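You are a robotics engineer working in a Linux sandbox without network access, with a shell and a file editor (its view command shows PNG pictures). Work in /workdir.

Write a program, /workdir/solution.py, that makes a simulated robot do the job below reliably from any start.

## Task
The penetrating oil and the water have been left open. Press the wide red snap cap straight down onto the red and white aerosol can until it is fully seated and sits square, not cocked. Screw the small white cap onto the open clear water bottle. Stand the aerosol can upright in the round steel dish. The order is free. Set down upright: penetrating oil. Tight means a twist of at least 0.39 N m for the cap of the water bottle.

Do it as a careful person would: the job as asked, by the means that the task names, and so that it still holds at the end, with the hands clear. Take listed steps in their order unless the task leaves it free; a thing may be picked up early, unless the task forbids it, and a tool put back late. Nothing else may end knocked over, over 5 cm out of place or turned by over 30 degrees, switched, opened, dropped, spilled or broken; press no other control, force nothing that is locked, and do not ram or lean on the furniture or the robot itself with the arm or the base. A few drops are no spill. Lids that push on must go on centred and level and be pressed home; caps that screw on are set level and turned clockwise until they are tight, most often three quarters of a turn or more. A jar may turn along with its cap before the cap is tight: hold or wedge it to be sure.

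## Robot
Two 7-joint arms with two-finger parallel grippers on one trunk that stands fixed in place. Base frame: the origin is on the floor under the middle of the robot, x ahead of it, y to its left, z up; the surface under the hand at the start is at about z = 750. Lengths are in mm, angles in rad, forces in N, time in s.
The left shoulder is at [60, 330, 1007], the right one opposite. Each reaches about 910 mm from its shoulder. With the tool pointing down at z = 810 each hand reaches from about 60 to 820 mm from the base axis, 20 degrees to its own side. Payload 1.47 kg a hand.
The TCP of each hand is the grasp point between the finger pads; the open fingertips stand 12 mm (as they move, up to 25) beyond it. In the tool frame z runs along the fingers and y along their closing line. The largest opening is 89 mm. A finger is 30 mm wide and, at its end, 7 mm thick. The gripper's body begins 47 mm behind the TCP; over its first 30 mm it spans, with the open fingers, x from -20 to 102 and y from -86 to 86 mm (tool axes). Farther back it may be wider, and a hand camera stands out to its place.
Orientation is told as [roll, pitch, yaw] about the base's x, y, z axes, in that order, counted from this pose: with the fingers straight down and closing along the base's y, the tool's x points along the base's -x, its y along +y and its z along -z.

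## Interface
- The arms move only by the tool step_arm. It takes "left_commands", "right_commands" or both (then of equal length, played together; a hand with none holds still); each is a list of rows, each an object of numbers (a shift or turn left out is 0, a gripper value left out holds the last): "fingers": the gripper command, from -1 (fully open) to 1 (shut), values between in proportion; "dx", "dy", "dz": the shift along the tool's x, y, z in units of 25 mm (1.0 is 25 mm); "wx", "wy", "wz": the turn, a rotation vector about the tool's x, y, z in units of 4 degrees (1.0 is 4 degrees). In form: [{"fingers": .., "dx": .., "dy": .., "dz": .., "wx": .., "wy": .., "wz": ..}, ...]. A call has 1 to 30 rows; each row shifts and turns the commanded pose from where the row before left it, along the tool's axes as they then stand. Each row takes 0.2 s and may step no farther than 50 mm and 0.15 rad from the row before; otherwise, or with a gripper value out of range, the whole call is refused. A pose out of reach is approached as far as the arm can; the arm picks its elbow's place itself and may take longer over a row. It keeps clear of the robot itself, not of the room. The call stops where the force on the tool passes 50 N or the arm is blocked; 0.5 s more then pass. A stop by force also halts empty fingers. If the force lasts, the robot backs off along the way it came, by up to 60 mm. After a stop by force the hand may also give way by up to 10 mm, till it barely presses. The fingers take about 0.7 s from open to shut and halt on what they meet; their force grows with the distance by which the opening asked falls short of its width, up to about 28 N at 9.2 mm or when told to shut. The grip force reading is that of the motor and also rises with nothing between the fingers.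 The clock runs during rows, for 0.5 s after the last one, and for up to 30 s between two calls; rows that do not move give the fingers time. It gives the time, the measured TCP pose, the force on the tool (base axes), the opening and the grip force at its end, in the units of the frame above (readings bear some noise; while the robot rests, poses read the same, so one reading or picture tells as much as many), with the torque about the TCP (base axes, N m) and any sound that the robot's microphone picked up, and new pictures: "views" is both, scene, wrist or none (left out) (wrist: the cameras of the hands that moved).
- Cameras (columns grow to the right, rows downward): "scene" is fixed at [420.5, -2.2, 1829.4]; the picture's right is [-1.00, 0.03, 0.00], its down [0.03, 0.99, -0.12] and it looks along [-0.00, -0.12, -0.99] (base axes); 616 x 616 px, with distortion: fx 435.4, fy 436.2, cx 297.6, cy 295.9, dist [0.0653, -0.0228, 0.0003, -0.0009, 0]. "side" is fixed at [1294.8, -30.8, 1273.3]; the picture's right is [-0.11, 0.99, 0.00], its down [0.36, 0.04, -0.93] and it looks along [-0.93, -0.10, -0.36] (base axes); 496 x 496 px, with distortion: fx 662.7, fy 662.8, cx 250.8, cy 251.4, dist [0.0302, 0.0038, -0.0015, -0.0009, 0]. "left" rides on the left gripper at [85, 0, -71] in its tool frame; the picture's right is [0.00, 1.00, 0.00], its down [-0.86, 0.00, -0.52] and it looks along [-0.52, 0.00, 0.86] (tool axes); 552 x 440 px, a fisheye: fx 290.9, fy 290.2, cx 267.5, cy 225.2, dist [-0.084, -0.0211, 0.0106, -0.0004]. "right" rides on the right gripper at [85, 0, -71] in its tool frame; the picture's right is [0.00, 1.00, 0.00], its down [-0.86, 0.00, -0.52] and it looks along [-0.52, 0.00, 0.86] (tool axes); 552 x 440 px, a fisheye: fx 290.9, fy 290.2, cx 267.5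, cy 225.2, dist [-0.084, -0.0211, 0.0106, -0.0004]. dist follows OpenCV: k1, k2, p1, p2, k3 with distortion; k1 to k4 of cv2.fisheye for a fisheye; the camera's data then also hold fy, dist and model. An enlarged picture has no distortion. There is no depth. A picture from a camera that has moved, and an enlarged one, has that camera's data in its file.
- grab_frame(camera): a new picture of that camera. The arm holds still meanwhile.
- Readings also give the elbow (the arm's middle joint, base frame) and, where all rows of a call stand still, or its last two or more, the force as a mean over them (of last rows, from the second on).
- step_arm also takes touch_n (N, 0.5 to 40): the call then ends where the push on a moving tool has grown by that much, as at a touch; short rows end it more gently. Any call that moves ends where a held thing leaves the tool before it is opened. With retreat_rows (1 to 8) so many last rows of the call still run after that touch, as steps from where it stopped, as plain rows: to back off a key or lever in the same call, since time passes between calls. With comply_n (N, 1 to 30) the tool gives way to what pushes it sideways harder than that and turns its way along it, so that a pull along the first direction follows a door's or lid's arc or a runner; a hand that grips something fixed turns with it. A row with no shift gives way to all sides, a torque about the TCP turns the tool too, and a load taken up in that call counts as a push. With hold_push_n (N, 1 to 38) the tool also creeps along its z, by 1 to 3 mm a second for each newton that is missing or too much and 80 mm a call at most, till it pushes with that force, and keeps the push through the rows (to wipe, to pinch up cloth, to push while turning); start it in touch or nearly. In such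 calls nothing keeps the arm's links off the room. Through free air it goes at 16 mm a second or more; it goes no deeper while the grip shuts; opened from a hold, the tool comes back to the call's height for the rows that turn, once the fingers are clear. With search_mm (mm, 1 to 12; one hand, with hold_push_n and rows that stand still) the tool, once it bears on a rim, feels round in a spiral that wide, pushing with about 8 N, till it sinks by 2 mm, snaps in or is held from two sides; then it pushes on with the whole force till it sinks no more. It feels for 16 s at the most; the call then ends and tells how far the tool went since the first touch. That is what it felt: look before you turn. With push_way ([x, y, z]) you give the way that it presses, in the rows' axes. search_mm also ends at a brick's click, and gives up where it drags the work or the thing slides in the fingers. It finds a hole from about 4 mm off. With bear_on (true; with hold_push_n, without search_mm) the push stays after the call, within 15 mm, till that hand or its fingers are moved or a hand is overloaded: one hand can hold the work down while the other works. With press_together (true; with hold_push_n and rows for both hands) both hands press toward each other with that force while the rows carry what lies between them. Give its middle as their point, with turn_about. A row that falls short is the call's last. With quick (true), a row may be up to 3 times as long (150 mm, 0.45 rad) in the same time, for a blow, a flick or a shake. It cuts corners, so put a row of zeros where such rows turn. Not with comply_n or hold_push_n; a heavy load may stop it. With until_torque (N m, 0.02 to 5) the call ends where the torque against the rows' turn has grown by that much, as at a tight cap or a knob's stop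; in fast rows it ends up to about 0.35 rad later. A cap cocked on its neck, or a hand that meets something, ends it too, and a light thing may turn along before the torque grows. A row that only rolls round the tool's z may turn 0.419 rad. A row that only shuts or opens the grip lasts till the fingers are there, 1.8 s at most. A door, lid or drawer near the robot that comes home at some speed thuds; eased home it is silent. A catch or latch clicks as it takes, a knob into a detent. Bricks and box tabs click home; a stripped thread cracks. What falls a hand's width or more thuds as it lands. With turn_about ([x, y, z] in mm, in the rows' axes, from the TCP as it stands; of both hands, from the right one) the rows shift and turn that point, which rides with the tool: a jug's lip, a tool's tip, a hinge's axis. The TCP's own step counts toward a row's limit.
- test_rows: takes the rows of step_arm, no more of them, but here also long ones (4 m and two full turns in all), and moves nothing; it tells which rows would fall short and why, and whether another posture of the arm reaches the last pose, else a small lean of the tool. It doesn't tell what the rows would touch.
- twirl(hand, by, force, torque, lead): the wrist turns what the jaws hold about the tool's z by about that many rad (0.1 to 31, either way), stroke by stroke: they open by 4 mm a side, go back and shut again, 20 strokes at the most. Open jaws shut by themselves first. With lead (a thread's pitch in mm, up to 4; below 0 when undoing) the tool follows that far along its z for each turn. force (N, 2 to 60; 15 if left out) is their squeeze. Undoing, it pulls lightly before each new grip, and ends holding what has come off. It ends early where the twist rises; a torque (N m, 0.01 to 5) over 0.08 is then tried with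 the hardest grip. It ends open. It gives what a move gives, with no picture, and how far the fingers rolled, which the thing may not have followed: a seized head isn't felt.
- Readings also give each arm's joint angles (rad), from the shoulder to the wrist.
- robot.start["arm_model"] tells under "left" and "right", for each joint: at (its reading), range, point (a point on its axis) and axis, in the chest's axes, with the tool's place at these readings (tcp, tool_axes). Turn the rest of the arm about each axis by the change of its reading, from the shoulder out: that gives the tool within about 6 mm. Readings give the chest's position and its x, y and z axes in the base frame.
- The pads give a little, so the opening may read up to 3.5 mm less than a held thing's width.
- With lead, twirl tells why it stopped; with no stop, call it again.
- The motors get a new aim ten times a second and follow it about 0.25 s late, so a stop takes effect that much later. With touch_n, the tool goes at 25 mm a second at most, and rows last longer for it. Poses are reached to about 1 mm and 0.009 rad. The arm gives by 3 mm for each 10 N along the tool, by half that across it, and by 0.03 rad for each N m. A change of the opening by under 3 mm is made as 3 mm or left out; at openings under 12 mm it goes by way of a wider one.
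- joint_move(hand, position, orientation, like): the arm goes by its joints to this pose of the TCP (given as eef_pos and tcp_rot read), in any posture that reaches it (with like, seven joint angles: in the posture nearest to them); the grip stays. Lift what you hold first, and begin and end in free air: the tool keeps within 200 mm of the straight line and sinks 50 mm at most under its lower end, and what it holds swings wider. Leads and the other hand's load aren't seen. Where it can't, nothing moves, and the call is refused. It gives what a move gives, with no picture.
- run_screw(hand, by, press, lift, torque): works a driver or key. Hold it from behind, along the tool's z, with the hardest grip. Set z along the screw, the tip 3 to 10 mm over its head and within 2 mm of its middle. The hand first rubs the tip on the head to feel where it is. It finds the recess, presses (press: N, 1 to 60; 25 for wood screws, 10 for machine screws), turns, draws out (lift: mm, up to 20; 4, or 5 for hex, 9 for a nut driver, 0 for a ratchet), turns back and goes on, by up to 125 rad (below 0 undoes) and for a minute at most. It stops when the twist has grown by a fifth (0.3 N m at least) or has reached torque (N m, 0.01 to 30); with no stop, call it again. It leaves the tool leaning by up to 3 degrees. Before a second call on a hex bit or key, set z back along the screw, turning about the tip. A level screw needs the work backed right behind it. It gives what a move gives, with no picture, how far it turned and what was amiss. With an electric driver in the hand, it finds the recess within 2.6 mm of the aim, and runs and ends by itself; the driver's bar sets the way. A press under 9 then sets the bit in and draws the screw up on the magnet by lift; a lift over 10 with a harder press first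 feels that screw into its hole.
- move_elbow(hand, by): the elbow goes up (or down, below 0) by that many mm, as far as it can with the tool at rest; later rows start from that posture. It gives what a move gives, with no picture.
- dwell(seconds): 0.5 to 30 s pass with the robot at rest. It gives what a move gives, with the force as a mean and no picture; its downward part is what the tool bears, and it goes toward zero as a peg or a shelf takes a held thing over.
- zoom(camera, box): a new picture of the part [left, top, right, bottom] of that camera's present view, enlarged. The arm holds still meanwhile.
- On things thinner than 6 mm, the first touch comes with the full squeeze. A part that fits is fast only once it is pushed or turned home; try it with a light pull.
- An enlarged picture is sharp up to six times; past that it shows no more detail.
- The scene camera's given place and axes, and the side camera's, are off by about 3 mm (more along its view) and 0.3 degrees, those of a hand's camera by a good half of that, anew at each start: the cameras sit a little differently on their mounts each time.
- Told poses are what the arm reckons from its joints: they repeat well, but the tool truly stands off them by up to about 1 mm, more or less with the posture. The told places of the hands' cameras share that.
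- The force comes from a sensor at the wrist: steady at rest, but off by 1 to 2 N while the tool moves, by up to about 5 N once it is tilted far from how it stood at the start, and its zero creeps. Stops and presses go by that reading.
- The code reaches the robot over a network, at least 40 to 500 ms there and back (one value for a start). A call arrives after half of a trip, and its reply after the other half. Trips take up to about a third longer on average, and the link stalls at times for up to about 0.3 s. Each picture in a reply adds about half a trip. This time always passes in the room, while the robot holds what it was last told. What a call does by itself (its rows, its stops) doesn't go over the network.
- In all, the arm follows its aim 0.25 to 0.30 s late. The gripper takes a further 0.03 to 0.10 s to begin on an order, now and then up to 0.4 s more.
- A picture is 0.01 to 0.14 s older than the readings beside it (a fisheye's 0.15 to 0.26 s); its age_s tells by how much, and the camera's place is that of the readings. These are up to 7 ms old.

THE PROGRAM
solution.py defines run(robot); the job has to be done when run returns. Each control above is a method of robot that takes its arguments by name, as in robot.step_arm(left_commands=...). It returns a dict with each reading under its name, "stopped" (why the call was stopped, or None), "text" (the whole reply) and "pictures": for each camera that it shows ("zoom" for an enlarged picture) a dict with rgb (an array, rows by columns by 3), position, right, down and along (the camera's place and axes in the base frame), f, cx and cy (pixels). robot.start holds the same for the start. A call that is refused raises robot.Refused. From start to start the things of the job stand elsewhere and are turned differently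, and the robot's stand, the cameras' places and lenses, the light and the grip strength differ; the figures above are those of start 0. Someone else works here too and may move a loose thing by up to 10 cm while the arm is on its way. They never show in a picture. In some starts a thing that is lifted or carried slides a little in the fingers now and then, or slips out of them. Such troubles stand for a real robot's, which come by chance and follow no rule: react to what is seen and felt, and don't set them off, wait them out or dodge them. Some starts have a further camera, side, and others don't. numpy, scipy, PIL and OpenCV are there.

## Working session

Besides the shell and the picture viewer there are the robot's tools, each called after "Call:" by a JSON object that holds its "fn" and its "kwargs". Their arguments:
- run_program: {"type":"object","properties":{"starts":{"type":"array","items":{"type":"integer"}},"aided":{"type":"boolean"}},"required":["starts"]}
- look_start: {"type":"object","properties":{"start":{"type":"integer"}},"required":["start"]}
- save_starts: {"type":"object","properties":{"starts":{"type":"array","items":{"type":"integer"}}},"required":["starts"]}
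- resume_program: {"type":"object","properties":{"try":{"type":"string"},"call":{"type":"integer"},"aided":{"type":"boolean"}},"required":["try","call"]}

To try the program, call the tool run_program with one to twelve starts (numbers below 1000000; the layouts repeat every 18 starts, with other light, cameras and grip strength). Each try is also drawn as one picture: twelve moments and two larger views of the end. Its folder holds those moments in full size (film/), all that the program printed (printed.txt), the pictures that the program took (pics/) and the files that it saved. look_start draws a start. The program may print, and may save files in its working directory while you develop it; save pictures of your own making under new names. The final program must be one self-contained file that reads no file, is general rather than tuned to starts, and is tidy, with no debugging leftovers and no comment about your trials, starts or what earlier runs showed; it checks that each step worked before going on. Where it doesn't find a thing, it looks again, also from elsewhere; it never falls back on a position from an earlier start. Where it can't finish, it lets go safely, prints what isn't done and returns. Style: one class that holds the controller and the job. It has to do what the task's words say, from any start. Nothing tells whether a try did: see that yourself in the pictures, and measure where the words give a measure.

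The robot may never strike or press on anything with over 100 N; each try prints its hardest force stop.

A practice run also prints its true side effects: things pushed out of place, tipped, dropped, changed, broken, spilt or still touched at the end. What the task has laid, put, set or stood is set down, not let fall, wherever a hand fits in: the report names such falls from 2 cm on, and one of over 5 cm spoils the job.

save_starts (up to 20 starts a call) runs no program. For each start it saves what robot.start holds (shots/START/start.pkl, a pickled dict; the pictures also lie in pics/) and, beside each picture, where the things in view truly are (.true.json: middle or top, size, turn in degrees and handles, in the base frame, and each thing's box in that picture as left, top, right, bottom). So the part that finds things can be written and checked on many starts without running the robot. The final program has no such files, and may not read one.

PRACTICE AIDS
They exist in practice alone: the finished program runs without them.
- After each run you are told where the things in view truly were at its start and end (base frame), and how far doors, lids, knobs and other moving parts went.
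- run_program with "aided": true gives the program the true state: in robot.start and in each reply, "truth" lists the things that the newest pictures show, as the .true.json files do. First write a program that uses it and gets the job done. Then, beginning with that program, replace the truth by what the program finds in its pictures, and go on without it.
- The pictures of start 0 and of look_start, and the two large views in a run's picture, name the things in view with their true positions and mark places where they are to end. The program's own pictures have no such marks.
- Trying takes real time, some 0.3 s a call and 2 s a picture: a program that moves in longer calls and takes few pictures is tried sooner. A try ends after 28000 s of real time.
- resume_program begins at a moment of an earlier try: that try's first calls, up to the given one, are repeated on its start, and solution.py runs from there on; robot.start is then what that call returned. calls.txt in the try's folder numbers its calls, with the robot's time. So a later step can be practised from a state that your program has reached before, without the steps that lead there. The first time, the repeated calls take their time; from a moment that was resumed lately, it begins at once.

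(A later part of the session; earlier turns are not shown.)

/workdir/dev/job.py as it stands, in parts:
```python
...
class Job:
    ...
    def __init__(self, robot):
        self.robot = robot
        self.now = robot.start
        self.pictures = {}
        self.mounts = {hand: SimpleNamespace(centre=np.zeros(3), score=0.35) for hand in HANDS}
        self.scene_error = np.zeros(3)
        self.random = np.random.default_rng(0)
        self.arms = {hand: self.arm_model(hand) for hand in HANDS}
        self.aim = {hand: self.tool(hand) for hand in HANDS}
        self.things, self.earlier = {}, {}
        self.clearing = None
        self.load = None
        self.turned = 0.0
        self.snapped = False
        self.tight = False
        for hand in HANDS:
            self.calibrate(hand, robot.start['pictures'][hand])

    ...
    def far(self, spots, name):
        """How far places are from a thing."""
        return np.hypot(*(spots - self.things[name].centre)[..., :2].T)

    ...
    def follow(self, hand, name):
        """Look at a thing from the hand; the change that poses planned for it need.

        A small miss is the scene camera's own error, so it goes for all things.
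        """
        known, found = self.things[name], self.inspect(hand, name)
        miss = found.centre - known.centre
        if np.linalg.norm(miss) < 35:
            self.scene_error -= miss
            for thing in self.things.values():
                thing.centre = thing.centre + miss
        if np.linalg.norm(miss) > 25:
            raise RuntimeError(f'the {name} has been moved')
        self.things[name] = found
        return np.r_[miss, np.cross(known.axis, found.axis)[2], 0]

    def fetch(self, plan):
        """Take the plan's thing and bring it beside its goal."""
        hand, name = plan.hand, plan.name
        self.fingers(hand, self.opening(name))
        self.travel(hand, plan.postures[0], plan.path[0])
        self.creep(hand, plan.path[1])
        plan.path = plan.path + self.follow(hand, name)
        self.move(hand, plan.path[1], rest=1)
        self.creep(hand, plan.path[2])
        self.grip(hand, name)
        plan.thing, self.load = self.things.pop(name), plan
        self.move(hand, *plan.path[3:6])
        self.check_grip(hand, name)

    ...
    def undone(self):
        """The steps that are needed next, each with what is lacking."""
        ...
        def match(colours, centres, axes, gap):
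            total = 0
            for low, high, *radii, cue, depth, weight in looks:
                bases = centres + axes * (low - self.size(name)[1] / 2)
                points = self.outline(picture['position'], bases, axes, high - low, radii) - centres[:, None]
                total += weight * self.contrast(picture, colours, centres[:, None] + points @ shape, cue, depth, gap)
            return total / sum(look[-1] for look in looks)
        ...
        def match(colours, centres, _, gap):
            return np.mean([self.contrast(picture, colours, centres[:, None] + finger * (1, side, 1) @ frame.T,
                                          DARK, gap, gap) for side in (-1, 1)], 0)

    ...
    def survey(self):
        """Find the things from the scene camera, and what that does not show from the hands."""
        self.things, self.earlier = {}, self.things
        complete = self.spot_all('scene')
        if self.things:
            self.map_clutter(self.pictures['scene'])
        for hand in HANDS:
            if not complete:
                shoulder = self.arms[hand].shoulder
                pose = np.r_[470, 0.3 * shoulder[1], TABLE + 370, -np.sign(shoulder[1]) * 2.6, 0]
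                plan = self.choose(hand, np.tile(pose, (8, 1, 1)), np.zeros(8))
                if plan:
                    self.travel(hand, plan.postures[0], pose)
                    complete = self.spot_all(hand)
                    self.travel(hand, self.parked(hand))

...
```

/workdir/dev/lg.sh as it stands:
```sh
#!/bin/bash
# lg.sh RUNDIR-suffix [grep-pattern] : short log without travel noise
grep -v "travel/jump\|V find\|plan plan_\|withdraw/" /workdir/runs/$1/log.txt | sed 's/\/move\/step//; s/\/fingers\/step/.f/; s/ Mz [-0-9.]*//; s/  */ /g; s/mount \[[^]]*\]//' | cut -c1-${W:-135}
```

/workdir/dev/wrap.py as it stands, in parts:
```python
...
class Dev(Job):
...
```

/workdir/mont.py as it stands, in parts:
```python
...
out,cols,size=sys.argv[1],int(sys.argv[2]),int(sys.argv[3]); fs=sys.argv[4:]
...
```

Call:
{"fn": "resume_program", "kwargs": {"try": "033_start243", "call": 110}}

```text
start 243: the program ran to its end; ended at 197 s after 0 calls; force stops 1, the hardest at 50 N; side effects: lubricant/cap is still touched; picture: runs/037_start243/film.png
truly, at the start (base frame, mm): penetrating oil can middle [737.0, -120.0, 831.0], turned -124.0 degrees; bottle of water middle [423.0, 86.0, 844.0], turned -169.0 degrees; nipple dish top [442.0, -209.0, 764.0], turned -77.0 degrees; steel parts dish middle [442.0, -209.0, 771.0], turned -77.0 degrees; spanner middle [635.0, -250.0, 754.0], turned -78.0 degrees; lid middle [620.0, -90.0, 773.0], turned -90.0 degrees; cap of the water bottle middle [560.0, 30.0, 758.0], turned -90.0 degrees
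truly, at the end (base frame, mm): penetrating oil can middle [735.0, -119.0, 831.0], turned -125.0 degrees; bottle of water middle [423.0, 87.0, 844.0], turned -169.0 degrees; nipple dish top [442.0, -209.0, 764.0], turned -77.0 degrees; lid middle [735.0, -118.0, 905.0], turned -92.0 degrees; axle nut middle [740.0, -185.0, 754.0], turned -90.0 degrees; spanner middle [635.0, -250.0, 754.0], turned -78.0 degrees; oily sprocket middle [775.0, -320.0, 751.0], turned -90.0 degrees; strip of grey tape middle [927.0, 79.0, 752.0], turned -90.0 degrees; jar lid middle [945.0, -380.0, 849.0], turned -90.0 degrees; steel parts dish middle [442.0, -209.0, 771.0], turned -77.0 degrees; glass jar middle [945.0, -380.0, 801.0], turned -90.0 degrees; flat screwdriver middle [1020.0, -315.0, 762.0], turned -90.0 degrees; cap of the water bottle middle [423.0, 87.0, 934.0], turned -10.0 degrees; kitchen scale middle [730.0, -470.0, 759.0], turned -90.0 degrees; spoke nipple middle [780.0, 268.0, 863.0], turned 40.0 degrees; spoke nipple middle [748.0, 281.0, 870.0], turned 22.0 degrees
truly, parts that move: spoke 4 anticlockwise of the valve hole turns from 0 (shut) to 25 (open) degrees: -0 at the start, -0 to -0 on the way, -0 at the end; spoke 2 anticlockwise of the valve hole turns from 0 (shut) to 25 (open) degrees: -0 at the start, -0 to -0 on the way, -0 at the end; kitchen scale tare button slides from 0 (shut) to 2 (open) mm: -0 at the start, -0 to -0 on the way, -0 at the end; spoke 8 anticlockwise of the valve hole turns from 0 (shut) to 25 (open) degrees: 0 at the start, 0 to 0 on the way, 0 at the end; spoke 28 anticlockwise of the valve hole turns from 0 (shut) to 25 (open) degrees: -0 at the start, -0 to -0 on the way, -0 at the end; spoke 26 anticlockwise of the valve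 hole turns from 0 (shut) to 25 (open) degrees: -0 at the start, -0 to -0 on the way, -0 at the end; spoke 12 anticlockwise of the valve hole turns from 0 (shut) to 25 (open) degrees: 0 at the start, 0 to 0 on the way, 0 at the end; wheel axle turns from 0 (shut) to 360 (open) degrees: 0 at the start, 0 to 0 on the way, 0 at the end
{'clock': 196.7, 'stopped': None, 'heard': None, 'right_eef_pos': [739.3, -121.9, 912.5], 'right_ft_force': [0.4, 0.9, 1.5], 'right_width': 64.8, 'right_finger_force': 26.4, 'left_ft_force': [-0.6, 0.0, 0.3]}
```

```bash
cd /workdir && ls runs | tail -5 && cat solution.py && W=150 dev/lg.sh 034_start243 | sed -n 20,62p
```

```text
034_start249
034_start250
035_start243
036_start243
037_start243
import re
def run(robot):
    s=robot.start
    print({k:s.get(k) for k in ('clock','stopped','heard','right_eef_pos','right_ft_force','right_width','right_finger_force','left_ft_force')})
 ~ cap [440, 90, 968] 0 -108
 V neck 0.72 err [-0.2, -0.6, 0.0] miss [-1.86 1.12 0. ] #9
 V held cap 0.93 err [-1.4, -0.5, 1.2] slid [ 0.19 -0. -3.33] #10
50 [85.0] set_onto l [423.1, 85.2, 978.8] F [-0.4, 0.0, 0.2] w 31.1 26.2 
 ~ cap [424, 85, 960] 0 -108
51 [85.8] lower l [422.2, 85.6, 970.2] F [-0.3, -0.2, 0.3] w 31.1 27.0 
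 ~ cap [423, 86, 951] 0 -108
52 [87.9] lower l [422.4, 85.9, 955.6] F [-0.6, 0.4, 0.8] w 31.1 26.6 stopped in row 7 (left hand): the force on the tool changed by as much as was as
 ~ cap [423, 86, 937] 0 -108
 V held cap 0.93 err [-1.0, -0.3, 1.1] slid [ 0.51 -0. -4.04] #11
55 [89.5] screw_cap.f l [422.5, 85.8, 955.6] F [-0.4, -0.1, 0.4] w 48.4 0.0 
56 [94.0] screw_cap l [422.5, 85.4, 955.7] F [-0.4, 0.0, 0.1] w 48.4 0.0 
57 [94.9] stroke.f l [422.6, 85.6, 955.7] F [-0.4, 0.1, 0.3] w 48.4 0.1 
58 [98.5] stroke l [422.9, 85.6, 957.9] F [-0.5, -0.1, 0.2] w 48.4 0.0 
59 [99.8] grip.f l [422.8, 85.7, 957.9] F [-0.5, 0.0, 0.3] w 31.1 27.0 
60 [107.3] stroke l [422.7, 85.4, 957.2] F [1.3, 2.0, 0.4] w 31.1 26.3 
 ~ bottle [423, 86, 845] 0 -169
 ~ cap [423, 85, 936] 0 114
61 [109.0] stroke l [422.7, 85.5, 957.3] F [1.6, 1.3, 0.0] w 31.1 27.1 
 ~ cap [423, 86, 936] 0 91
62 [110.8] stroke.f l [422.9, 86.1, 958.3] F [-0.4, 0.1, 0.3] w 48.4 0.0 
 ~ bottle [423, 86, 844] 0 -170
 ~ cap [423, 86, 935] 0 91
 V stroke 160 deg 0.00
63 [111.7] stroke.f l [422.9, 86.0, 958.4] F [-0.4, 0.0, 0.4] w 48.4 0.0 
64 [117.8] stroke l [422.9, 85.9, 957.4] F [-0.8, 0.1, 0.1] w 48.4 0.1 
65 [119.0] grip.f l [422.9, 85.8, 957.4] F [-0.3, -0.3, 0.4] w 31.1 27.1 
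66 [124.2] stroke l [422.9, 85.7, 956.6] F [-0.6, 0.7, 0.2] w 31.1 26.8 stopped in row 22 (left hand): the torque grew by the amount asked; the comman
 ~ cap [423, 86, 934] 0 -3
67 [125.6] stroke l [423.1, 85.6, 956.6] F [-0.3, -0.4, 0.3] w 31.1 26.7 
 ~ bottle [424, 86, 844] 0 -170
68 [127.3] stroke l [423.2, 85.5, 956.6] F [-0.4, -0.6, 0.4] w 31.1 26.1 
 ~ cap [424, 86, 934] 0 -5
69 [128.7] stroke l [423.3, 85.6, 956.6] F [-0.4, -0.2, 0.3] w 31.1 27.4 
70 [130.2] stroke l [423.4, 85.6, 956.6] F [-0.4, -0.2, 0.4] w 31.1 26.8 
71 [131.7] stroke l [423.4, 85.6, 956.6] F [-0.5, -0.4, 0.3] w 31.1 27.2 
72 [133.2] stroke l [423.7, 85.6, 956.7] F [-0.5, -0.3, 0.3] w 31.1 26.7 
73 [134.7] stroke l [423.8, 85.7, 956.7] F [-0.5, -0.1, 0.3] w 31.1 27.0 
74 [135.8] stroke.f l [423.7, 85.7, 956.7] F [-0.5, 0.0, 0.3] w 48.4 0.1 
 V stroke 255 deg 0.58
76 [138.3] attempt l [423.2, 86.0, 986.5] F [-0.5, 0.0, 0.1] w 88.4 0.0 
80 [145.4] attempt r [418.8, 83.9, 902.9] F [0.8, 1.5, 1.0] w 88.7 0.2 
81 [147.1] attempt r [419.3, 83.6, 1050.8] F [1.4, 1.4, 1.3] w 88.7 0.0 
```

```bash
cd /workdir && cat > solution.py <<'EOF'
def run(robot):
    s=robot.start
    print({k:s.get(k) for k in ('clock','stopped','heard','left_eef_pos','left_ft_force','left_width','right_ft_force')}); print(s['text'][:500])
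EOF
```

```text
(no output)
```

Call:
{"fn": "resume_program", "kwargs": {"try": "033_start243", "call": 53}}

```text
start 243: the program ran to its end; ended at 93 s after 0 calls; force stops 1, the hardest at 50 N; side effects: water bottle is still touched; water bottle/cap is still touched; picture: runs/038_start243/film.png
truly, at the start (base frame, mm): penetrating oil can middle [737.0, -120.0, 831.0], turned -124.0 degrees; bottle of water middle [423.0, 86.0, 844.0], turned -169.0 degrees; nipple dish top [442.0, -209.0, 764.0], turned -77.0 degrees; steel parts dish middle [442.0, -209.0, 771.0], turned -77.0 degrees; spanner middle [635.0, -250.0, 754.0], turned -78.0 degrees; lid middle [620.0, -90.0, 773.0], turned -90.0 degrees; cap of the water bottle middle [560.0, 30.0, 758.0], turned -90.0 degrees
truly, at the end (base frame, mm): penetrating oil can middle [737.0, -120.0, 831.0], turned -124.0 degrees; bottle of water middle [423.0, 87.0, 845.0], turned -168.0 degrees; nipple dish top [442.0, -209.0, 764.0], turned -77.0 degrees; cap of the water bottle middle [423.0, 88.0, 938.0], turned -109.0 degrees; lid middle [620.0, -90.0, 773.0], turned -90.0 degrees; steel parts dish middle [442.0, -209.0, 771.0], turned -77.0 degrees; spoke nipple middle [694.0, 326.0, 878.0], turned 31.0 degrees; spoke nipple middle [719.0, 300.0, 875.0], turned 34.0 degrees; spoke nipple middle [748.0, 281.0, 870.0], turned 22.0 degrees; spoke nipple middle [780.0, 268.0, 863.0], turned 40.0 degrees; spanner middle [635.0, -250.0, 754.0], turned -78.0 degrees; axle nut middle [740.0, -185.0, 754.0], turned -90.0 degrees; spoke 8 anticlockwise of the valve hole middle [769.0, 349.0, 868.0], turned to 0.0 degrees (shut 0.0, open 25.0)
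truly, parts that move: spoke 4 anticlockwise of the valve hole turns from 0 (shut) to 25 (open) degrees: -0 at the start, -0 to -0 on the way, -0 at the end; spoke 2 anticlockwise of the valve hole turns from 0 (shut) to 25 (open) degrees: -0 at the start, -0 to -0 on the way, -0 at the end; kitchen scale tare button slides from 0 (shut) to 2 (open) mm: -0 at the start, -0 to -0 on the way, -0 at the end; spoke 8 anticlockwise of the valve hole turns from 0 (shut) to 25 (open) degrees: 0 at the start, 0 to 0 on the way, 0 at the end; spoke 28 anticlockwise of the valve hole turns from 0 (shut) to 25 (open) degrees: -0 at the start, -0 to -0 on the way, -0 at the end; spoke 26 anticlockwise of the valve hole turns from 0 (shut) to 25 (open) degrees: -0 at the start, -0 to -0 on the way, -0 at the end; spoke 12 anticlockwise of the valve hole turns from 0 (shut) to 25 (open) degrees: 0 at the start, 0 to 0 on the way, 0 at the end; wheel axle turns from 0 (shut) to 360 (open) degrees: 0 at the start, 0 to 0 on the way, 0 at the end
{'clock': 93.2, 'stopped': 'stopped in row 3 (right hand): the force on the tool passed its limit at 50 N (the readings are from after the stop); the commanded pose is now the measured one', 'heard': None, 'left_eef_pos': [422.5, 87.4, 959.7], 'left_ft_force': [-0.5, -0.1, -2.4], 'left_width': 31.1, 'right_ft_force': [1.4, 1.1, 0.3]}
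clock: 93.2
left_eef_pos: [422.5, 87.4, 959.7]
left_tcp_rot: [-0.005, 0.002, 0.378]
left_ft_force: [-0.5, -0.1, -2.4]
left_mean force: [-1.49, 0.5, 7.07]
left_moment: [0.07, 0.0, 0.0]
left_width: 31.1
left_finger_force: 27.1
left_joint angles: [0.742, -0.105, -0.15, 2.178, -0.012, 1.065, -2.162]
left_elbow: [80.8, 320.9, 1304.2]
right_eef_pos: [418.5, 84.9, 862.7]
right_tcp_rot: [0.0, -1.187, 0.403]
right_ft_force: [1.4, 1.1, 0.3]
right_mean force: [1.47, 1.19, 1.53]
right_moment: [-0.09, 0.19,
```

```bash
cd /workdir && grep -l "passed its limit" runs/*/log.txt | tr '\n' ' '; echo; grep -h "passed its limit" runs/*/log.txt | cut -c1-200 | head; echo ---; grep -H "set_onto/step" runs/*/log.txt | cut -c1-230 | head -30; echo; for d in runs/033_*; do echo -n "$(basename $d): "; awk 'NR>1{printf "%s ", ($2-p>5.0 && $4=="step_arm" && NR>44 && NR<60)? NR":"$2-p : ""} {p=$2}' $d/calls.txt | tr -s ' '; echo; done
```

```text
---
runs/019_start162/log.txt:46 [87.6] close_bottle/set_onto/step l [390.4, 15.4, 957.6] F [-0.2, 0.1, 0.0] Mz 0.01 w 31.6 27.7 stopped in row 3 (left hand): it sank and bears again, or is held from two sides; the commanded pose is n
runs/020_start173/log.txt:80 [116.9] close_bottle/set_onto/step l [544.0, 106.2, 958.8] F [0.0, -0.3, 0.2] Mz 0.01 w 31.6 28.4 stopped in row 3 (left hand): it sank and bears again, or is held from two sides; the commanded pose is
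runs/020_start179/log.txt:80 [130.7] close_bottle/set_onto/step r [492.6, 47.9, 958.1] F [-8.7, -0.9, 8.1] Mz -0.04 w 31.1 27.5  
runs/023_start218/log.txt:49 [85.9] close_bottle/set_onto/step l [531.3, 190.0, 957.6] F [0.1, -0.1, 0.4] Mz 0.01 w 31.2 27.5 stopped in row 3 (left hand): it sank and bears again, or is held from two sides; the commanded pose is 
runs/023_start219/log.txt:48 [94.8] close_bottle/set_onto/step r [286.5, 54.5, 958.4] F [-2.0, -0.4, 7.3] Mz -0.03 w 31.2 27.5  
runs/023_start219/log.txt:57 [106.9] close_bottle/set_onto/step r [283.5, 55.0, 958.4] F [0.5, -0.6, 0.1] Mz -0.01 w 31.2 26.5 stopped in row 3 (right hand): it sank and bears again, or is held from two sides; the commanded pose i
runs/023_start219/log.txt:66 [119.5] close_bottle/set_onto/step r [283.2, 54.9, 958.7] F [0.6, 0.3, 0.0] Mz -0.01 w 31.2 27.2 stopped in row 3 (right hand): it sank and bears again, or is held from two sides; the commanded pose is
runs/023_start226/log.txt:50 [99.9] close_bottle/set_onto/step r [311.0, 194.1, 958.7] F [0.2, -0.1, 0.9] Mz -0.02 w 31.1 27.7 stopped in row 3 (right hand): it sank and bears again, or is held from two sides; the commanded pose i
runs/031_start235/log.txt:49 [88.7] close_bottle/set_onto/step l [514.3, 128.0, 959.0] F [-0.9, -0.5, 0.3] Mz -0.01 w 31.1 27.5 stopped in row 3 (left hand): it sank and bears again, or is held from two sides; the commanded pose i
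runs/031_start237/log.txt:47 [84.8] close_bottle/set_onto/step r [283.2, 55.5, 958.8] F [1.0, -0.1, 0.7] Mz 0.0 w 31.2 28.2 stopped in row 3 (right hand): it sank and bears again, or is held from two sides; the commanded pose is n
runs/031_start238/log.txt:134 [184.2] close_bottle/set_onto/step r [472.3, 49.4, 958.7] F [-0.6, -0.4, -0.4] Mz 0.04 w 31.2 28.1 stopped in row 3 (right hand): it sank and bears again, or is held from two sides; the commanded pose
runs/031_start239/log.txt:46 [101.8] close_bottle/set_onto/step l [446.9, 85.5, 958.6] F [-3.7, -2.2, 9.7] Mz 0.03 w 31.2 28.1  
runs/031_start240/log.txt:53 [89.1] close_bottle/set_onto/step l [533.5, 183.6, 957.6] F [0.1, 0.5, 0.9] Mz -0.01 w 31.5 27.9 stopped in row 3 (left hand): it sank and bears again, or is held from two sides; the commanded pose is 
runs/031_start242/log.txt:82 [174.4] close_bottle/set_onto/step l [416.5, 155.2, 959.1] F [0.0, -0.2, 0.6] Mz -0.03 w 31.2 27.6 stopped in row 3 (left hand): it sank and bears again, or is held from two sides; the commanded pose i
runs/034_start250/log.txt:47 [76.9] close_bottle/set_onto/step l [538.3, 135.4, 957.9] F [0.0, -0.9, -0.6] Mz -0.01 w 31.4 27.2 stopped in row 3 (left hand): it sank and bears again, or is held from two sides; the commanded pose i

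033_start243:  53:5.9 
033_start244:  53:6.7 57:6 59:5.1 
033_start245:  50:6.7 
033_start246:  55:12.3 
033_start247:  47:18.1 55:7 59:6.3 
033_start248:  53:5.8 57:5.1 
033_start249:  48:6.4 56:6.7 
033_start250:  48:6.3 56:6.7 
033_start251:  51:6.7 
```

```bash
cd /workdir && grep -H "V neck\|V held cap" runs/03[14]*/log.txt runs/02[3-9]*/log.txt | sed 's/runs\///; s/\/log.txt: *V//; s/  */ /g' | cut -c1-110 | awk '/neck/{n=$0; k=0; next} {k++; if(k==1) print n " || " $0}' | sed 's/miss \[[^]]*\]//; s/#[0-9]*//g; s/|| [0-9_a-z]* held cap/||/' | head -50
```

```text
 ||ped can 0.51 err [-1.3, -0.7, 4.2] slid [-2.24 0.36 2.48] 
031_start234 neck 0.68 err [-1.0, -1.4, 0.0]   || 0.86 err [-1.3, -1.3, 0.3] slid [-1.04 -1.08 -0.39] 
031_start235 neck 0.74 err [0.6, -0.1, 0.0]   || 0.92 err [0.1, -0.7, 0.3] slid [ 0. -0.14 0.22] 
031_start236 neck 0.62 err [-0.8, 0.6, 0.0]   || 0.89 err [0.2, 0.7, -0.5] slid [-0.34 0.5 0.85] 
031_start237 neck 0.76 err [1.5, -1.1, 0.0]   || 0.90 err [1.0, 2.0, 4.0] slid [ 3.08 1.3 -2.76] 
031_start238 neck 0.73 err [-0.1, -0.1, 0.0]   || 0.94 err [-1.5, 1.2, 1.9] slid [ 1.58 0.14 -1.04] 
031_start239 neck 0.72 err [-0.6, -0.3, 0.0]   || 0.93 err [-1.7, -0.5, 0.4] slid [ 0.14 0.29 -0.17] 
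031_start240 neck 0.73 err [0.9, 0.6, 0.0]   || 0.93 err [0.6, 0.4, 1.4] slid [-0.83 -0.58 -1.65] 
031_start241 neck 0.57 err [1.0, -0.7, 0.0]   || 0.93 err [0.3, 0.1, -0.5] slid [-1.03 0.14 1.71] 
031_start242 neck 0.67 err [-0.2, 1.1, 0.0]   || 0.95 err [-0.2, 0.2, -0.6] slid [-2.78 0.36 1.24] 
034_start243 neck 0.72 err [-0.2, -0.6, 0.0]   || 0.93 err [-1.4, -0.5, 1.2] slid [ 0.19 -0. -3.33] 
034_start245 neck 0.66 err [0.3, 0.0, 0.0]   || 0.88 err [-0.3, 1.4, -0.1] slid [-0.34 -0.5 0.54] 
034_start249 neck 0.67 err [-0.5, 1.8, 0.0]   || 0.96 err [0.2, 2.1, 1.1] slid [-0.38 -0.22 -1.64] 
034_start250 neck 0.73 err [1.1, 0.6, 0.0]   || 0.93 err [-0.1, 1.2, -0.1] slid [-0.48 -0.72 -0.64] 
023_start218 neck 0.77 err [0.6, -0.3, 0.0]   || 0.93 err [0.8, -0.0, 0.6] slid [ 1.29 1.15 -1.47] 
023_start219 neck 0.75 err [0.9, -0.7, 0.0]   || 0.87 err [0.7, -1.0, -0.4] slid [ 1.16 0.94 -0.35] 
023_start220 neck 0.70 err [0.1, 2.1, 0.0]   || 0.91 err [-0.4, 1.3, 1.3] slid [ 2.31 1.44 -0.73] 
023_start222 neck 0.64 err [1.0, 1.0, 0.0]   || 0.89 err [0.2, 1.3, 1.0] slid [-0.3 -0.72 0.14] 
023_start224 neck 0.72 err [0.4, 0.3, 0.0]   || 0.92 err [0.4, 0.1, -0.0] slid [0.22 0.14 0.05] 
023_start225 neck 0.68 err [-0.7, -0.1, 0.0]   || 0.91 err [0.9, 0.6, -0.5] slid [-0.02 -0. 0.38] 
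023_start226 neck 0.61 err [-1.0, 0.4, 0.0]   || 0.95 err [-1.3, -0.1, -0.1] slid [-0.93 -0.94 0.15] 
023_start228 neck 0.75 err [0.5, -0.1, 0.0]   || 0.92 err [-0.3, 0.7, 0.6] slid [-0.22 0.14 0.07] 
023_start229 neck 0.66 err [0.7, -0.7, 0.0]   || 0.92 err [-0.2, -0.6, 0.2] slid [-0.8 0.36 -0.37] 
023_start230 neck 0.70 err [-0.2, -1.6, 0.0]   || 0.82 err [-0.4, -2.0, 1.3] slid [ 0.5 -1.58 -0.99] 
023_start231 neck 0.74 err [2.1, -0.7, 0.0]   || 0.92 err [1.9, -0.4, 1.7] slid [ 1.45 1.44 -2.49] 
023_start232 neck 0.70 err [-0.1, 0.1, 0.0]   || 0.94 err [-0.7, 0.4, 0.5] slid [0.82 0.72 0.3 ] 
```

```bash
cd /workdir && cat mont.py | head -20; ls runs/033_start245/pics | tail -8; cat > dev/ends.py <<'EOF'
# ends.py RUN out.png : the last survey's zooms of the capped bottle and the capped can of every try
import sys,glob,os,cv2,numpy as np
rows=[]
for d in sorted(glob.glob('/workdir/runs/%s*'%sys.argv[1])):
    z=sorted(glob.glob(d+'/pics/*.png'))
    last=max(i for i,f in enumerate(z) if f.endswith('scene.png'))
    ims=[cv2.resize(cv2.imread(f),(150,150),interpolation=cv2.INTER_AREA) for f in z[last:last+8]]
    ims+=[np.zeros((150,150,3),np.uint8)]*(8-len(ims))
    cv2.putText(ims[0],d.split('start')[1],(2,14),0,.5,(0,255,255),1)
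    rows.append(np.hstack(ims))
cv2.imwrite(sys.argv[2],np.vstack(rows))
EOF
python3 dev/ends.py 033 /tmp/ends.png; cat > solution.py <<'EOF'
def run(robot):
    r=robot.step_arm(left_commands=[{}]*3,hold_push_n=8,search_mm=6)
    print({k:r.get(k) for k in ('clock','stopped','left_eef_pos','left_ft_force','left_mean force','right_mean force')})
EOF
```

```text
#!/usr/bin/env python3
"""mont.py out cols size files... : montage"""
import sys
from PIL import Image, ImageDraw
import os
out,cols,size=sys.argv[1],int(sys.argv[2]),int(sys.argv[3]); fs=sys.argv[4:]
rows=(len(fs)+cols-1)//cols
W=Image.new('RGB',(cols*size,rows*size))
for j,f in enumerate(fs):
    im=Image.open(f).convert('RGB'); s=size/max(im.size); im=im.resize((int(im.size[0]*s),int(im.size[1]*s)),Image.LANCZOS)
    ImageDraw.Draw(im).text((3,3),os.path.basename(f)[:-4],fill=(0,255,0))
    W.paste(im,((j%cols)*size,(j//cols)*size))
W.save(out)
270_zoom.json
270_zoom.png
271_zoom.json
271_zoom.png
272_zoom.json
272_zoom.png
273_zoom.json
273_zoom.png
```

View /tmp/ends.png

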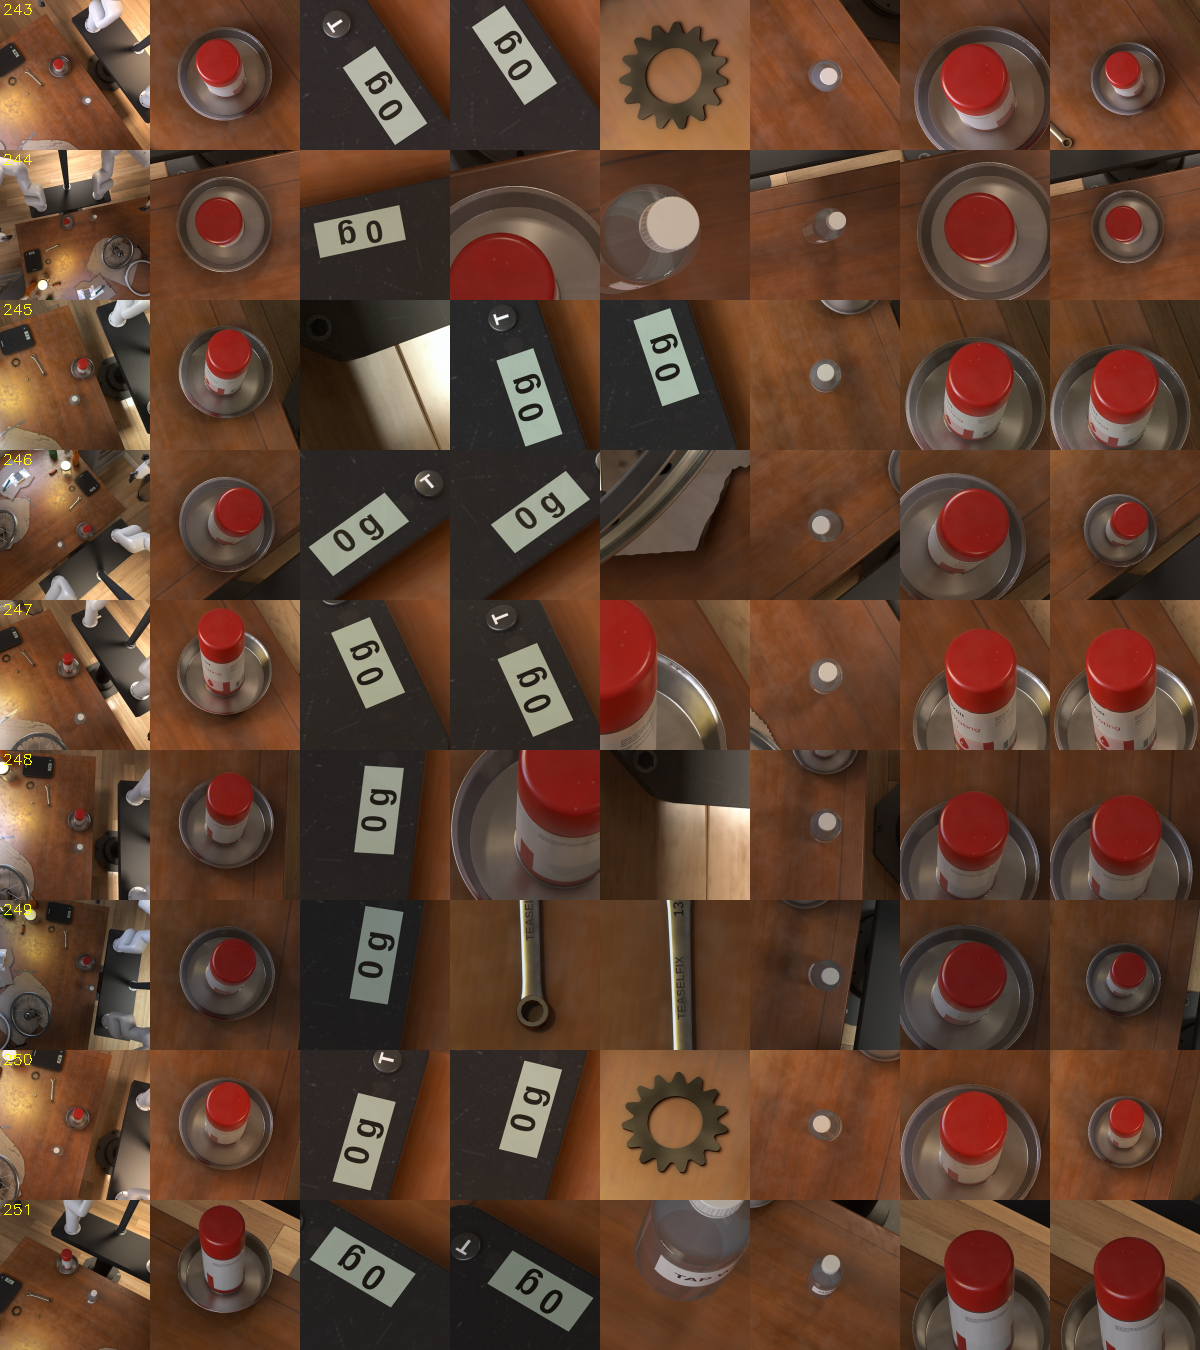

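Call:
{"fn": "resume_program", "kwargs": {"try": "033_start243", "call": 52}}

```text
start 243: the program ran to its end; ended at 94 s after 1 calls; force stops 0; side effects: water bottle is still touched; water bottle/cap is still touched; picture: runs/039_start243/film.png
truly, at the start (base frame, mm): penetrating oil can middle [737.0, -120.0, 831.0], turned -124.0 degrees; bottle of water middle [423.0, 86.0, 844.0], turned -169.0 degrees; nipple dish top [442.0, -209.0, 764.0], turned -77.0 degrees; steel parts dish middle [442.0, -209.0, 771.0], turned -77.0 degrees; spanner middle [635.0, -250.0, 754.0], turned -78.0 degrees; lid middle [620.0, -90.0, 773.0], turned -90.0 degrees; cap of the water bottle middle [560.0, 30.0, 758.0], turned -90.0 degrees
truly, at the end (base frame, mm): penetrating oil can middle [737.0, -120.0, 831.0], turned -124.0 degrees; bottle of water middle [422.0, 87.0, 844.0], turned -168.0 degrees; nipple dish top [442.0, -209.0, 764.0], turned -77.0 degrees; cap of the water bottle middle [424.0, 87.0, 937.0], turned -109.0 degrees; lid middle [620.0, -90.0, 773.0], turned -90.0 degrees; steel parts dish middle [442.0, -209.0, 771.0], turned -77.0 degrees; spoke nipple middle [694.0, 326.0, 878.0], turned 31.0 degrees; spoke nipple middle [719.0, 300.0, 875.0], turned 34.0 degrees; spoke nipple middle [748.0, 281.0, 870.0], turned 22.0 degrees; spoke nipple middle [780.0, 268.0, 863.0], turned 40.0 degrees; spanner middle [635.0, -250.0, 754.0], turned -78.0 degrees; axle nut middle [740.0, -185.0, 754.0], turned -90.0 degrees; spoke 8 anticlockwise of the valve hole middle [769.0, 349.0, 868.0], turned to 0.0 degrees (shut 0.0, open 25.0)
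truly, parts that move: spoke 4 anticlockwise of the valve hole turns from 0 (shut) to 25 (open) degrees: -0 at the start, -0 to -0 on the way, -0 at the end; spoke 2 anticlockwise of the valve hole turns from 0 (shut) to 25 (open) degrees: -0 at the start, -0 to -0 on the way, -0 at the end; kitchen scale tare button slides from 0 (shut) to 2 (open) mm: -0 at the start, -0 to -0 on the way, -0 at the end; spoke 8 anticlockwise of the valve hole turns from 0 (shut) to 25 (open) degrees: 0 at the start, 0 to 0 on the way, 0 at the end; spoke 28 anticlockwise of the valve hole turns from 0 (shut) to 25 (open) degrees: -0 at the start, -0 to -0 on the way, -0 at the end; spoke 26 anticlockwise of the valve hole turns from 0 (shut) to 25 (open) degrees: -0 at the start, -0 to -0 on the way, -0 at the end; spoke 12 anticlockwise of the valve hole turns from 0 (shut) to 25 (open) degrees: 0 at the start, 0 to 0 on the way, 0 at the end; wheel axle turns from 0 (shut) to 360 (open) degrees: 0 at the start, 0 to 0 on the way, 0 at the end
{'clock': 94.1, 'stopped': 'stopped in row 3 (left hand): it sank and bears again, or is held from two sides; the commanded pose is now the measured one', 'left_eef_pos': [423.0, 87.0, 959.1], 'left_ft_force': [-0.9, -0.6, 1.0], 'left_mean force': [-1.47, 0.37, 7.18], 'right_mean force': [1.23, 1.26, 1.81]}
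```

```bash
cd /workdir && cp dev/job.py solution.py
python3 - <<'EOF'
import glob,re,numpy as np
n=0
for f in sorted(glob.glob('runs/0[123]*/log.txt')):
    last={}; prev=''; n+=1
    for l in open(f):
        m=re.match(r'\s+~ (\w+) \[(-?\d+), (-?\d+), (-?\d+)\]',l)
        if not m:
            if re.match(r'\d+ \[',l): prev=l
            continue
        k=m[1]; p=np.array([int(m[i]) for i in (2,3,4)])
        z0={'cap':758,'lid':773,'can':831,'bottle':844,'dish':771}[k]
        if abs(p[2]-z0)<=1 and (k not in last or (abs(last[k][2]-z0)<=1 and np.hypot(*(p-last[k])[:2])>12)):
            if k in last or 'step' not in prev or ' w 8' in prev or ' w 56' in prev: print(f.split('/')[1],k,last.get(k),p,prev[:75].strip())
        last[k]=p
print(n,'logs')
EOF
```

```text
017_start146 bottle None [532 189 844] 26 [38.6] hold_bottle/move/step l [532.5, 187.1, 1015.0] F [0.1, 0.3, -0.1]
017_start155 can [779 -38 831] [571 -68 831] 65 [89.2] fetch/move/step r [565.5, -67.4, 861.4] F [0.6, 0.6, 0.5] Mz 0.0
017_start159 lid [ 521 -140  773] [ 699 -102  774] 89 [160.6] fetch/move/step r [706.6, -124.7, 963.1] F [-0.6, -0.2, -0.7] Mz
020_start166 can None [589 -42 831] 383 [308.0] withdraw/fingers/step r [583.9, -27.2, 960.5] F [0.2, 0.0, -0.2
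021_start180 lid None [ 621 -140  773] 74 [134.5] withdraw/travel/jump r [524.4, -323.6, 1099.0] F [-0.1, 0.3, -0.
021_start185 cap None [576  48 758] 94 [158.8] fetch/travel/jump l [575.7, 208.7, 1024.2] F [0.4, 0.1, -0.2] Mz
023_start225 bottle None [424  86 844] 40 [66.4] fetch/travel/jump l [622.6, 248.7, 1073.7] F [-0.3, -0.2, 0.6] Mz
023_start226 can None [ 718 -145  831] 109 [215.1] close_can/fingers/step r [717.3, -142.1, 911.2] F [-0.3, 0.2, 0
023_start228 can None [783 -20 831] 700 [892.0] withdraw/fingers/step r [790.2, -19.8, 952.2] F [-0.1, -0.5, -0
023_start230 can [ 762 -137  831] [ 613 -172  831] 146 [271.9] fetch/move/step r [593.8, -161.7, 861.7] F [1.7, 0.7, 1.2] Mz -
026_start226 can None [ 720 -145  831] 3 [218.8]  r [717.4, -142.5, 911.8] F [-0.7, -0.6, 1.6] Mz -0.02 w 66.1 1.2
027_start226 can None [ 720 -147  831] 4 [220.6]  r [728.8, -162.0, 910.4] F [0.4, 1.5, 2.7] Mz -0.03 w 65.1 27.6
027_start226 can [ 720 -147  831] [ 707 -135  831] 6 [224.2]  r [720.4, -147.8, 919.4] F [2.0, -2.9, 11.1] Mz -0.03 w 64.8 27.
028_start226 can None [ 720 -145  831] 3 [218.5]  r [718.4, -143.9, 911.2] F [-0.4, -2.2, 9.2] Mz 0.01 w 66.1 27.8
029_start228 can None [783 -19 831] 1 [169.4]  r [781.3, -17.4, 911.9] F [1.8, -1.7, 3.1] Mz 0.02 w 66.1 28.3
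031_start234 cap [559 -20 758] [590 -66 758] 166 [268.0] fetch/move/step r [515.5, -15.0, 909.6] F [0.1, 0.1, 0.0] Mz 0.
031_start234 bottle None [397  16 844] 261 [431.4] fetch/travel/jump r [545.2, -210.0, 1228.9] F [0.3, -1.2, 0.7]
031_start235 can [530  30 831] [541  21 831] 141 [237.7] fetch/move/step l [499.5, -47.3, 948.7] F [0.0, 0.0, -0.3] Mz 0
034_start245 can None [778 -40 831] 140 [238.2] withdraw/fingers/step r [778.0, -39.3, 912.5] F [-1.1, -1.3, 0.
034_start249 lid [ 522 -139  773] [ 577 -140  773] 100 [173.2] fetch/move/step r [604.3, -139.0, 924.8] F [-0.3, 0.2, -0.1] Mz
63 logs
```

```bash
cd /workdir && python3 - <<'EOF'
import glob,cv2,numpy as np
ims=[]
for d in sorted(glob.glob('runs/03[134]_*')):
    z=sorted(glob.glob(d+'/film/*.png'))
    a,b=cv2.imread(z[0]).astype(float),cv2.imread(z[-1]).astype(float)
    df=np.clip(np.abs(a-b).max(2)*3,0,255).astype(np.uint8)
    im=cv2.resize(df,(240,240),interpolation=cv2.INTER_AREA); cv2.putText(im,d[5:8]+'_'+d[-3:],(2,14),0,.5,255,1); ims.append(im)
ims+=[np.zeros((240,240),np.uint8)]*(24-len(ims))
cv2.imwrite('/tmp/diff.png',np.vstack([np.hstack(ims[i:i+6]) for i in range(0,24,6)]))
EOF
```

```text
(no output)
```

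View /tmp/diff.png

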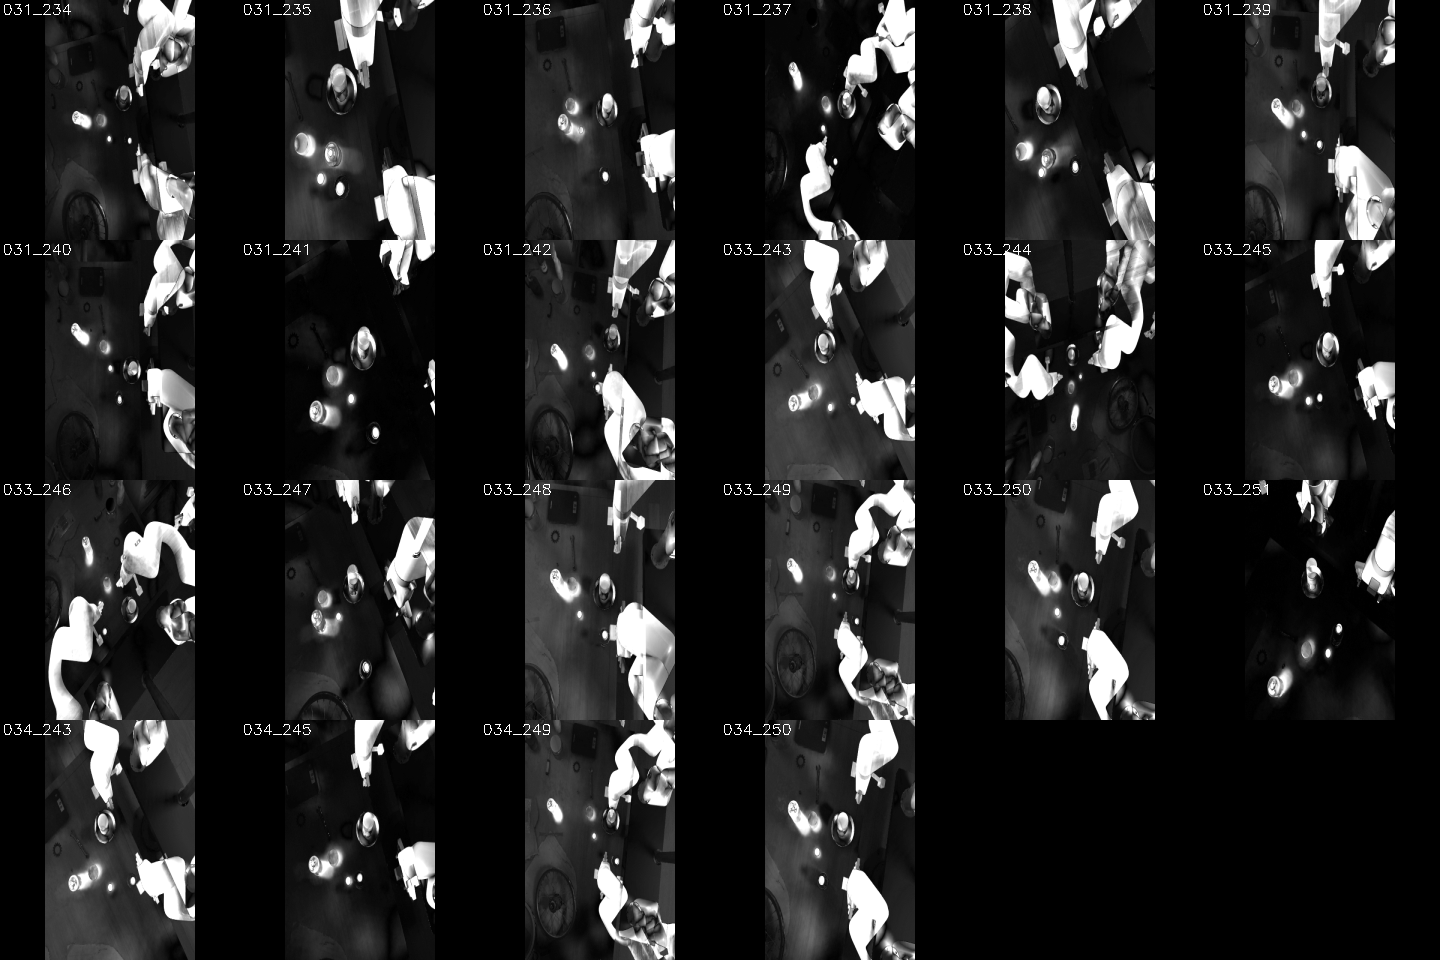

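```bash
cd /workdir && cp dev/job.py dev/job_v5.py && python3 - <<'EOF'
p='dev/job.py'; s=open(p).read()
def rep(a,b):
    global s
    assert s.count(a)==1,(s.count(a),a)
    s=s.replace(a,b)
rep("""        self.scene_error = np.zeros(3)
""","""        self.scene_error, self.anchored = np.zeros(3), False
""")
rep("""        A small miss is the scene camera's own error, so it goes for all things.
""","""        A small miss at the first look after a survey is the scene camera's own error, so it goes for all things.
""")
rep("""        if np.linalg.norm(miss) < 35:
            self.scene_error -= miss
            for thing in self.things.values():
                thing.centre = thing.centre + miss
""","""        if np.linalg.norm(miss) < 35 and not self.anchored:
            self.scene_error, self.anchored = self.scene_error - miss, True
            for thing in self.things.values():
                thing.centre = thing.centre + miss
""")
rep("""        plan.path = plan.path + self.follow(hand, name)
""","""        plan.path[:5] += self.follow(hand, name)
""")
rep("""        self.things, self.earlier = {}, self.things
""","""        self.things, self.earlier, self.anchored = {}, self.things, False
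""")
open(p,'w').write(s)
EOF
cat >> dev/wrap.py <<'EOF'
class Stale(Dev):
    """as if someone had moved one thing after each survey: each thing once"""
    def survey(s):
        Dev.survey(s)
        if not hasattr(s,'todo'):
            s.todo=['bottle','cap','lid','can','capped can','dish']; s.rs=np.random.default_rng(int(abs(s.spy.start['left_eef_pos'][0])*10))
        steps=[f.__name__ for f in s.undone()]
        if not steps: return
        ok={'close_bottle':('bottle','cap'),'close_can':('lid','can'),'stand_can':('capped can','dish')}
        s.armed=ok
    def fake(s,*names):
        for n in names:
            if n in s.todo and n in s.things:
                s.todo.remove(n); a=s.rs.uniform(0,6.28); d=s.rs.choice((15,22,30,50,70,100))
                s.things[n].centre=s.things[n].centre+d*np.array([np.cos(a),np.sin(a),0]); job.print('stale',n,d,'at',int(np.degrees(a))); return
    def close_bottle(s):
        s.fake(*s.rs.permutation(('bottle','cap')).tolist()); Dev.close_bottle(s)
    def close_can(s):
        s.fake(*s.rs.permutation(('lid','can')).tolist()); Dev.close_can(s)
    def stand_can(s):
        if s.far(s.things['capped can'].centre,'dish')<260: s.fake(*s.rs.permutation(('capped can','dish')).tolist())
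        Dev.stand_can(s)
EOF
printf "import sys; sys.path.insert(0,'/workdir/dev')\nimport wrap\ndef run(robot): wrap.go(robot,wrap.Stale)\n" > solution.py; python3 -c "import solution"
```

```text
(no output)
```

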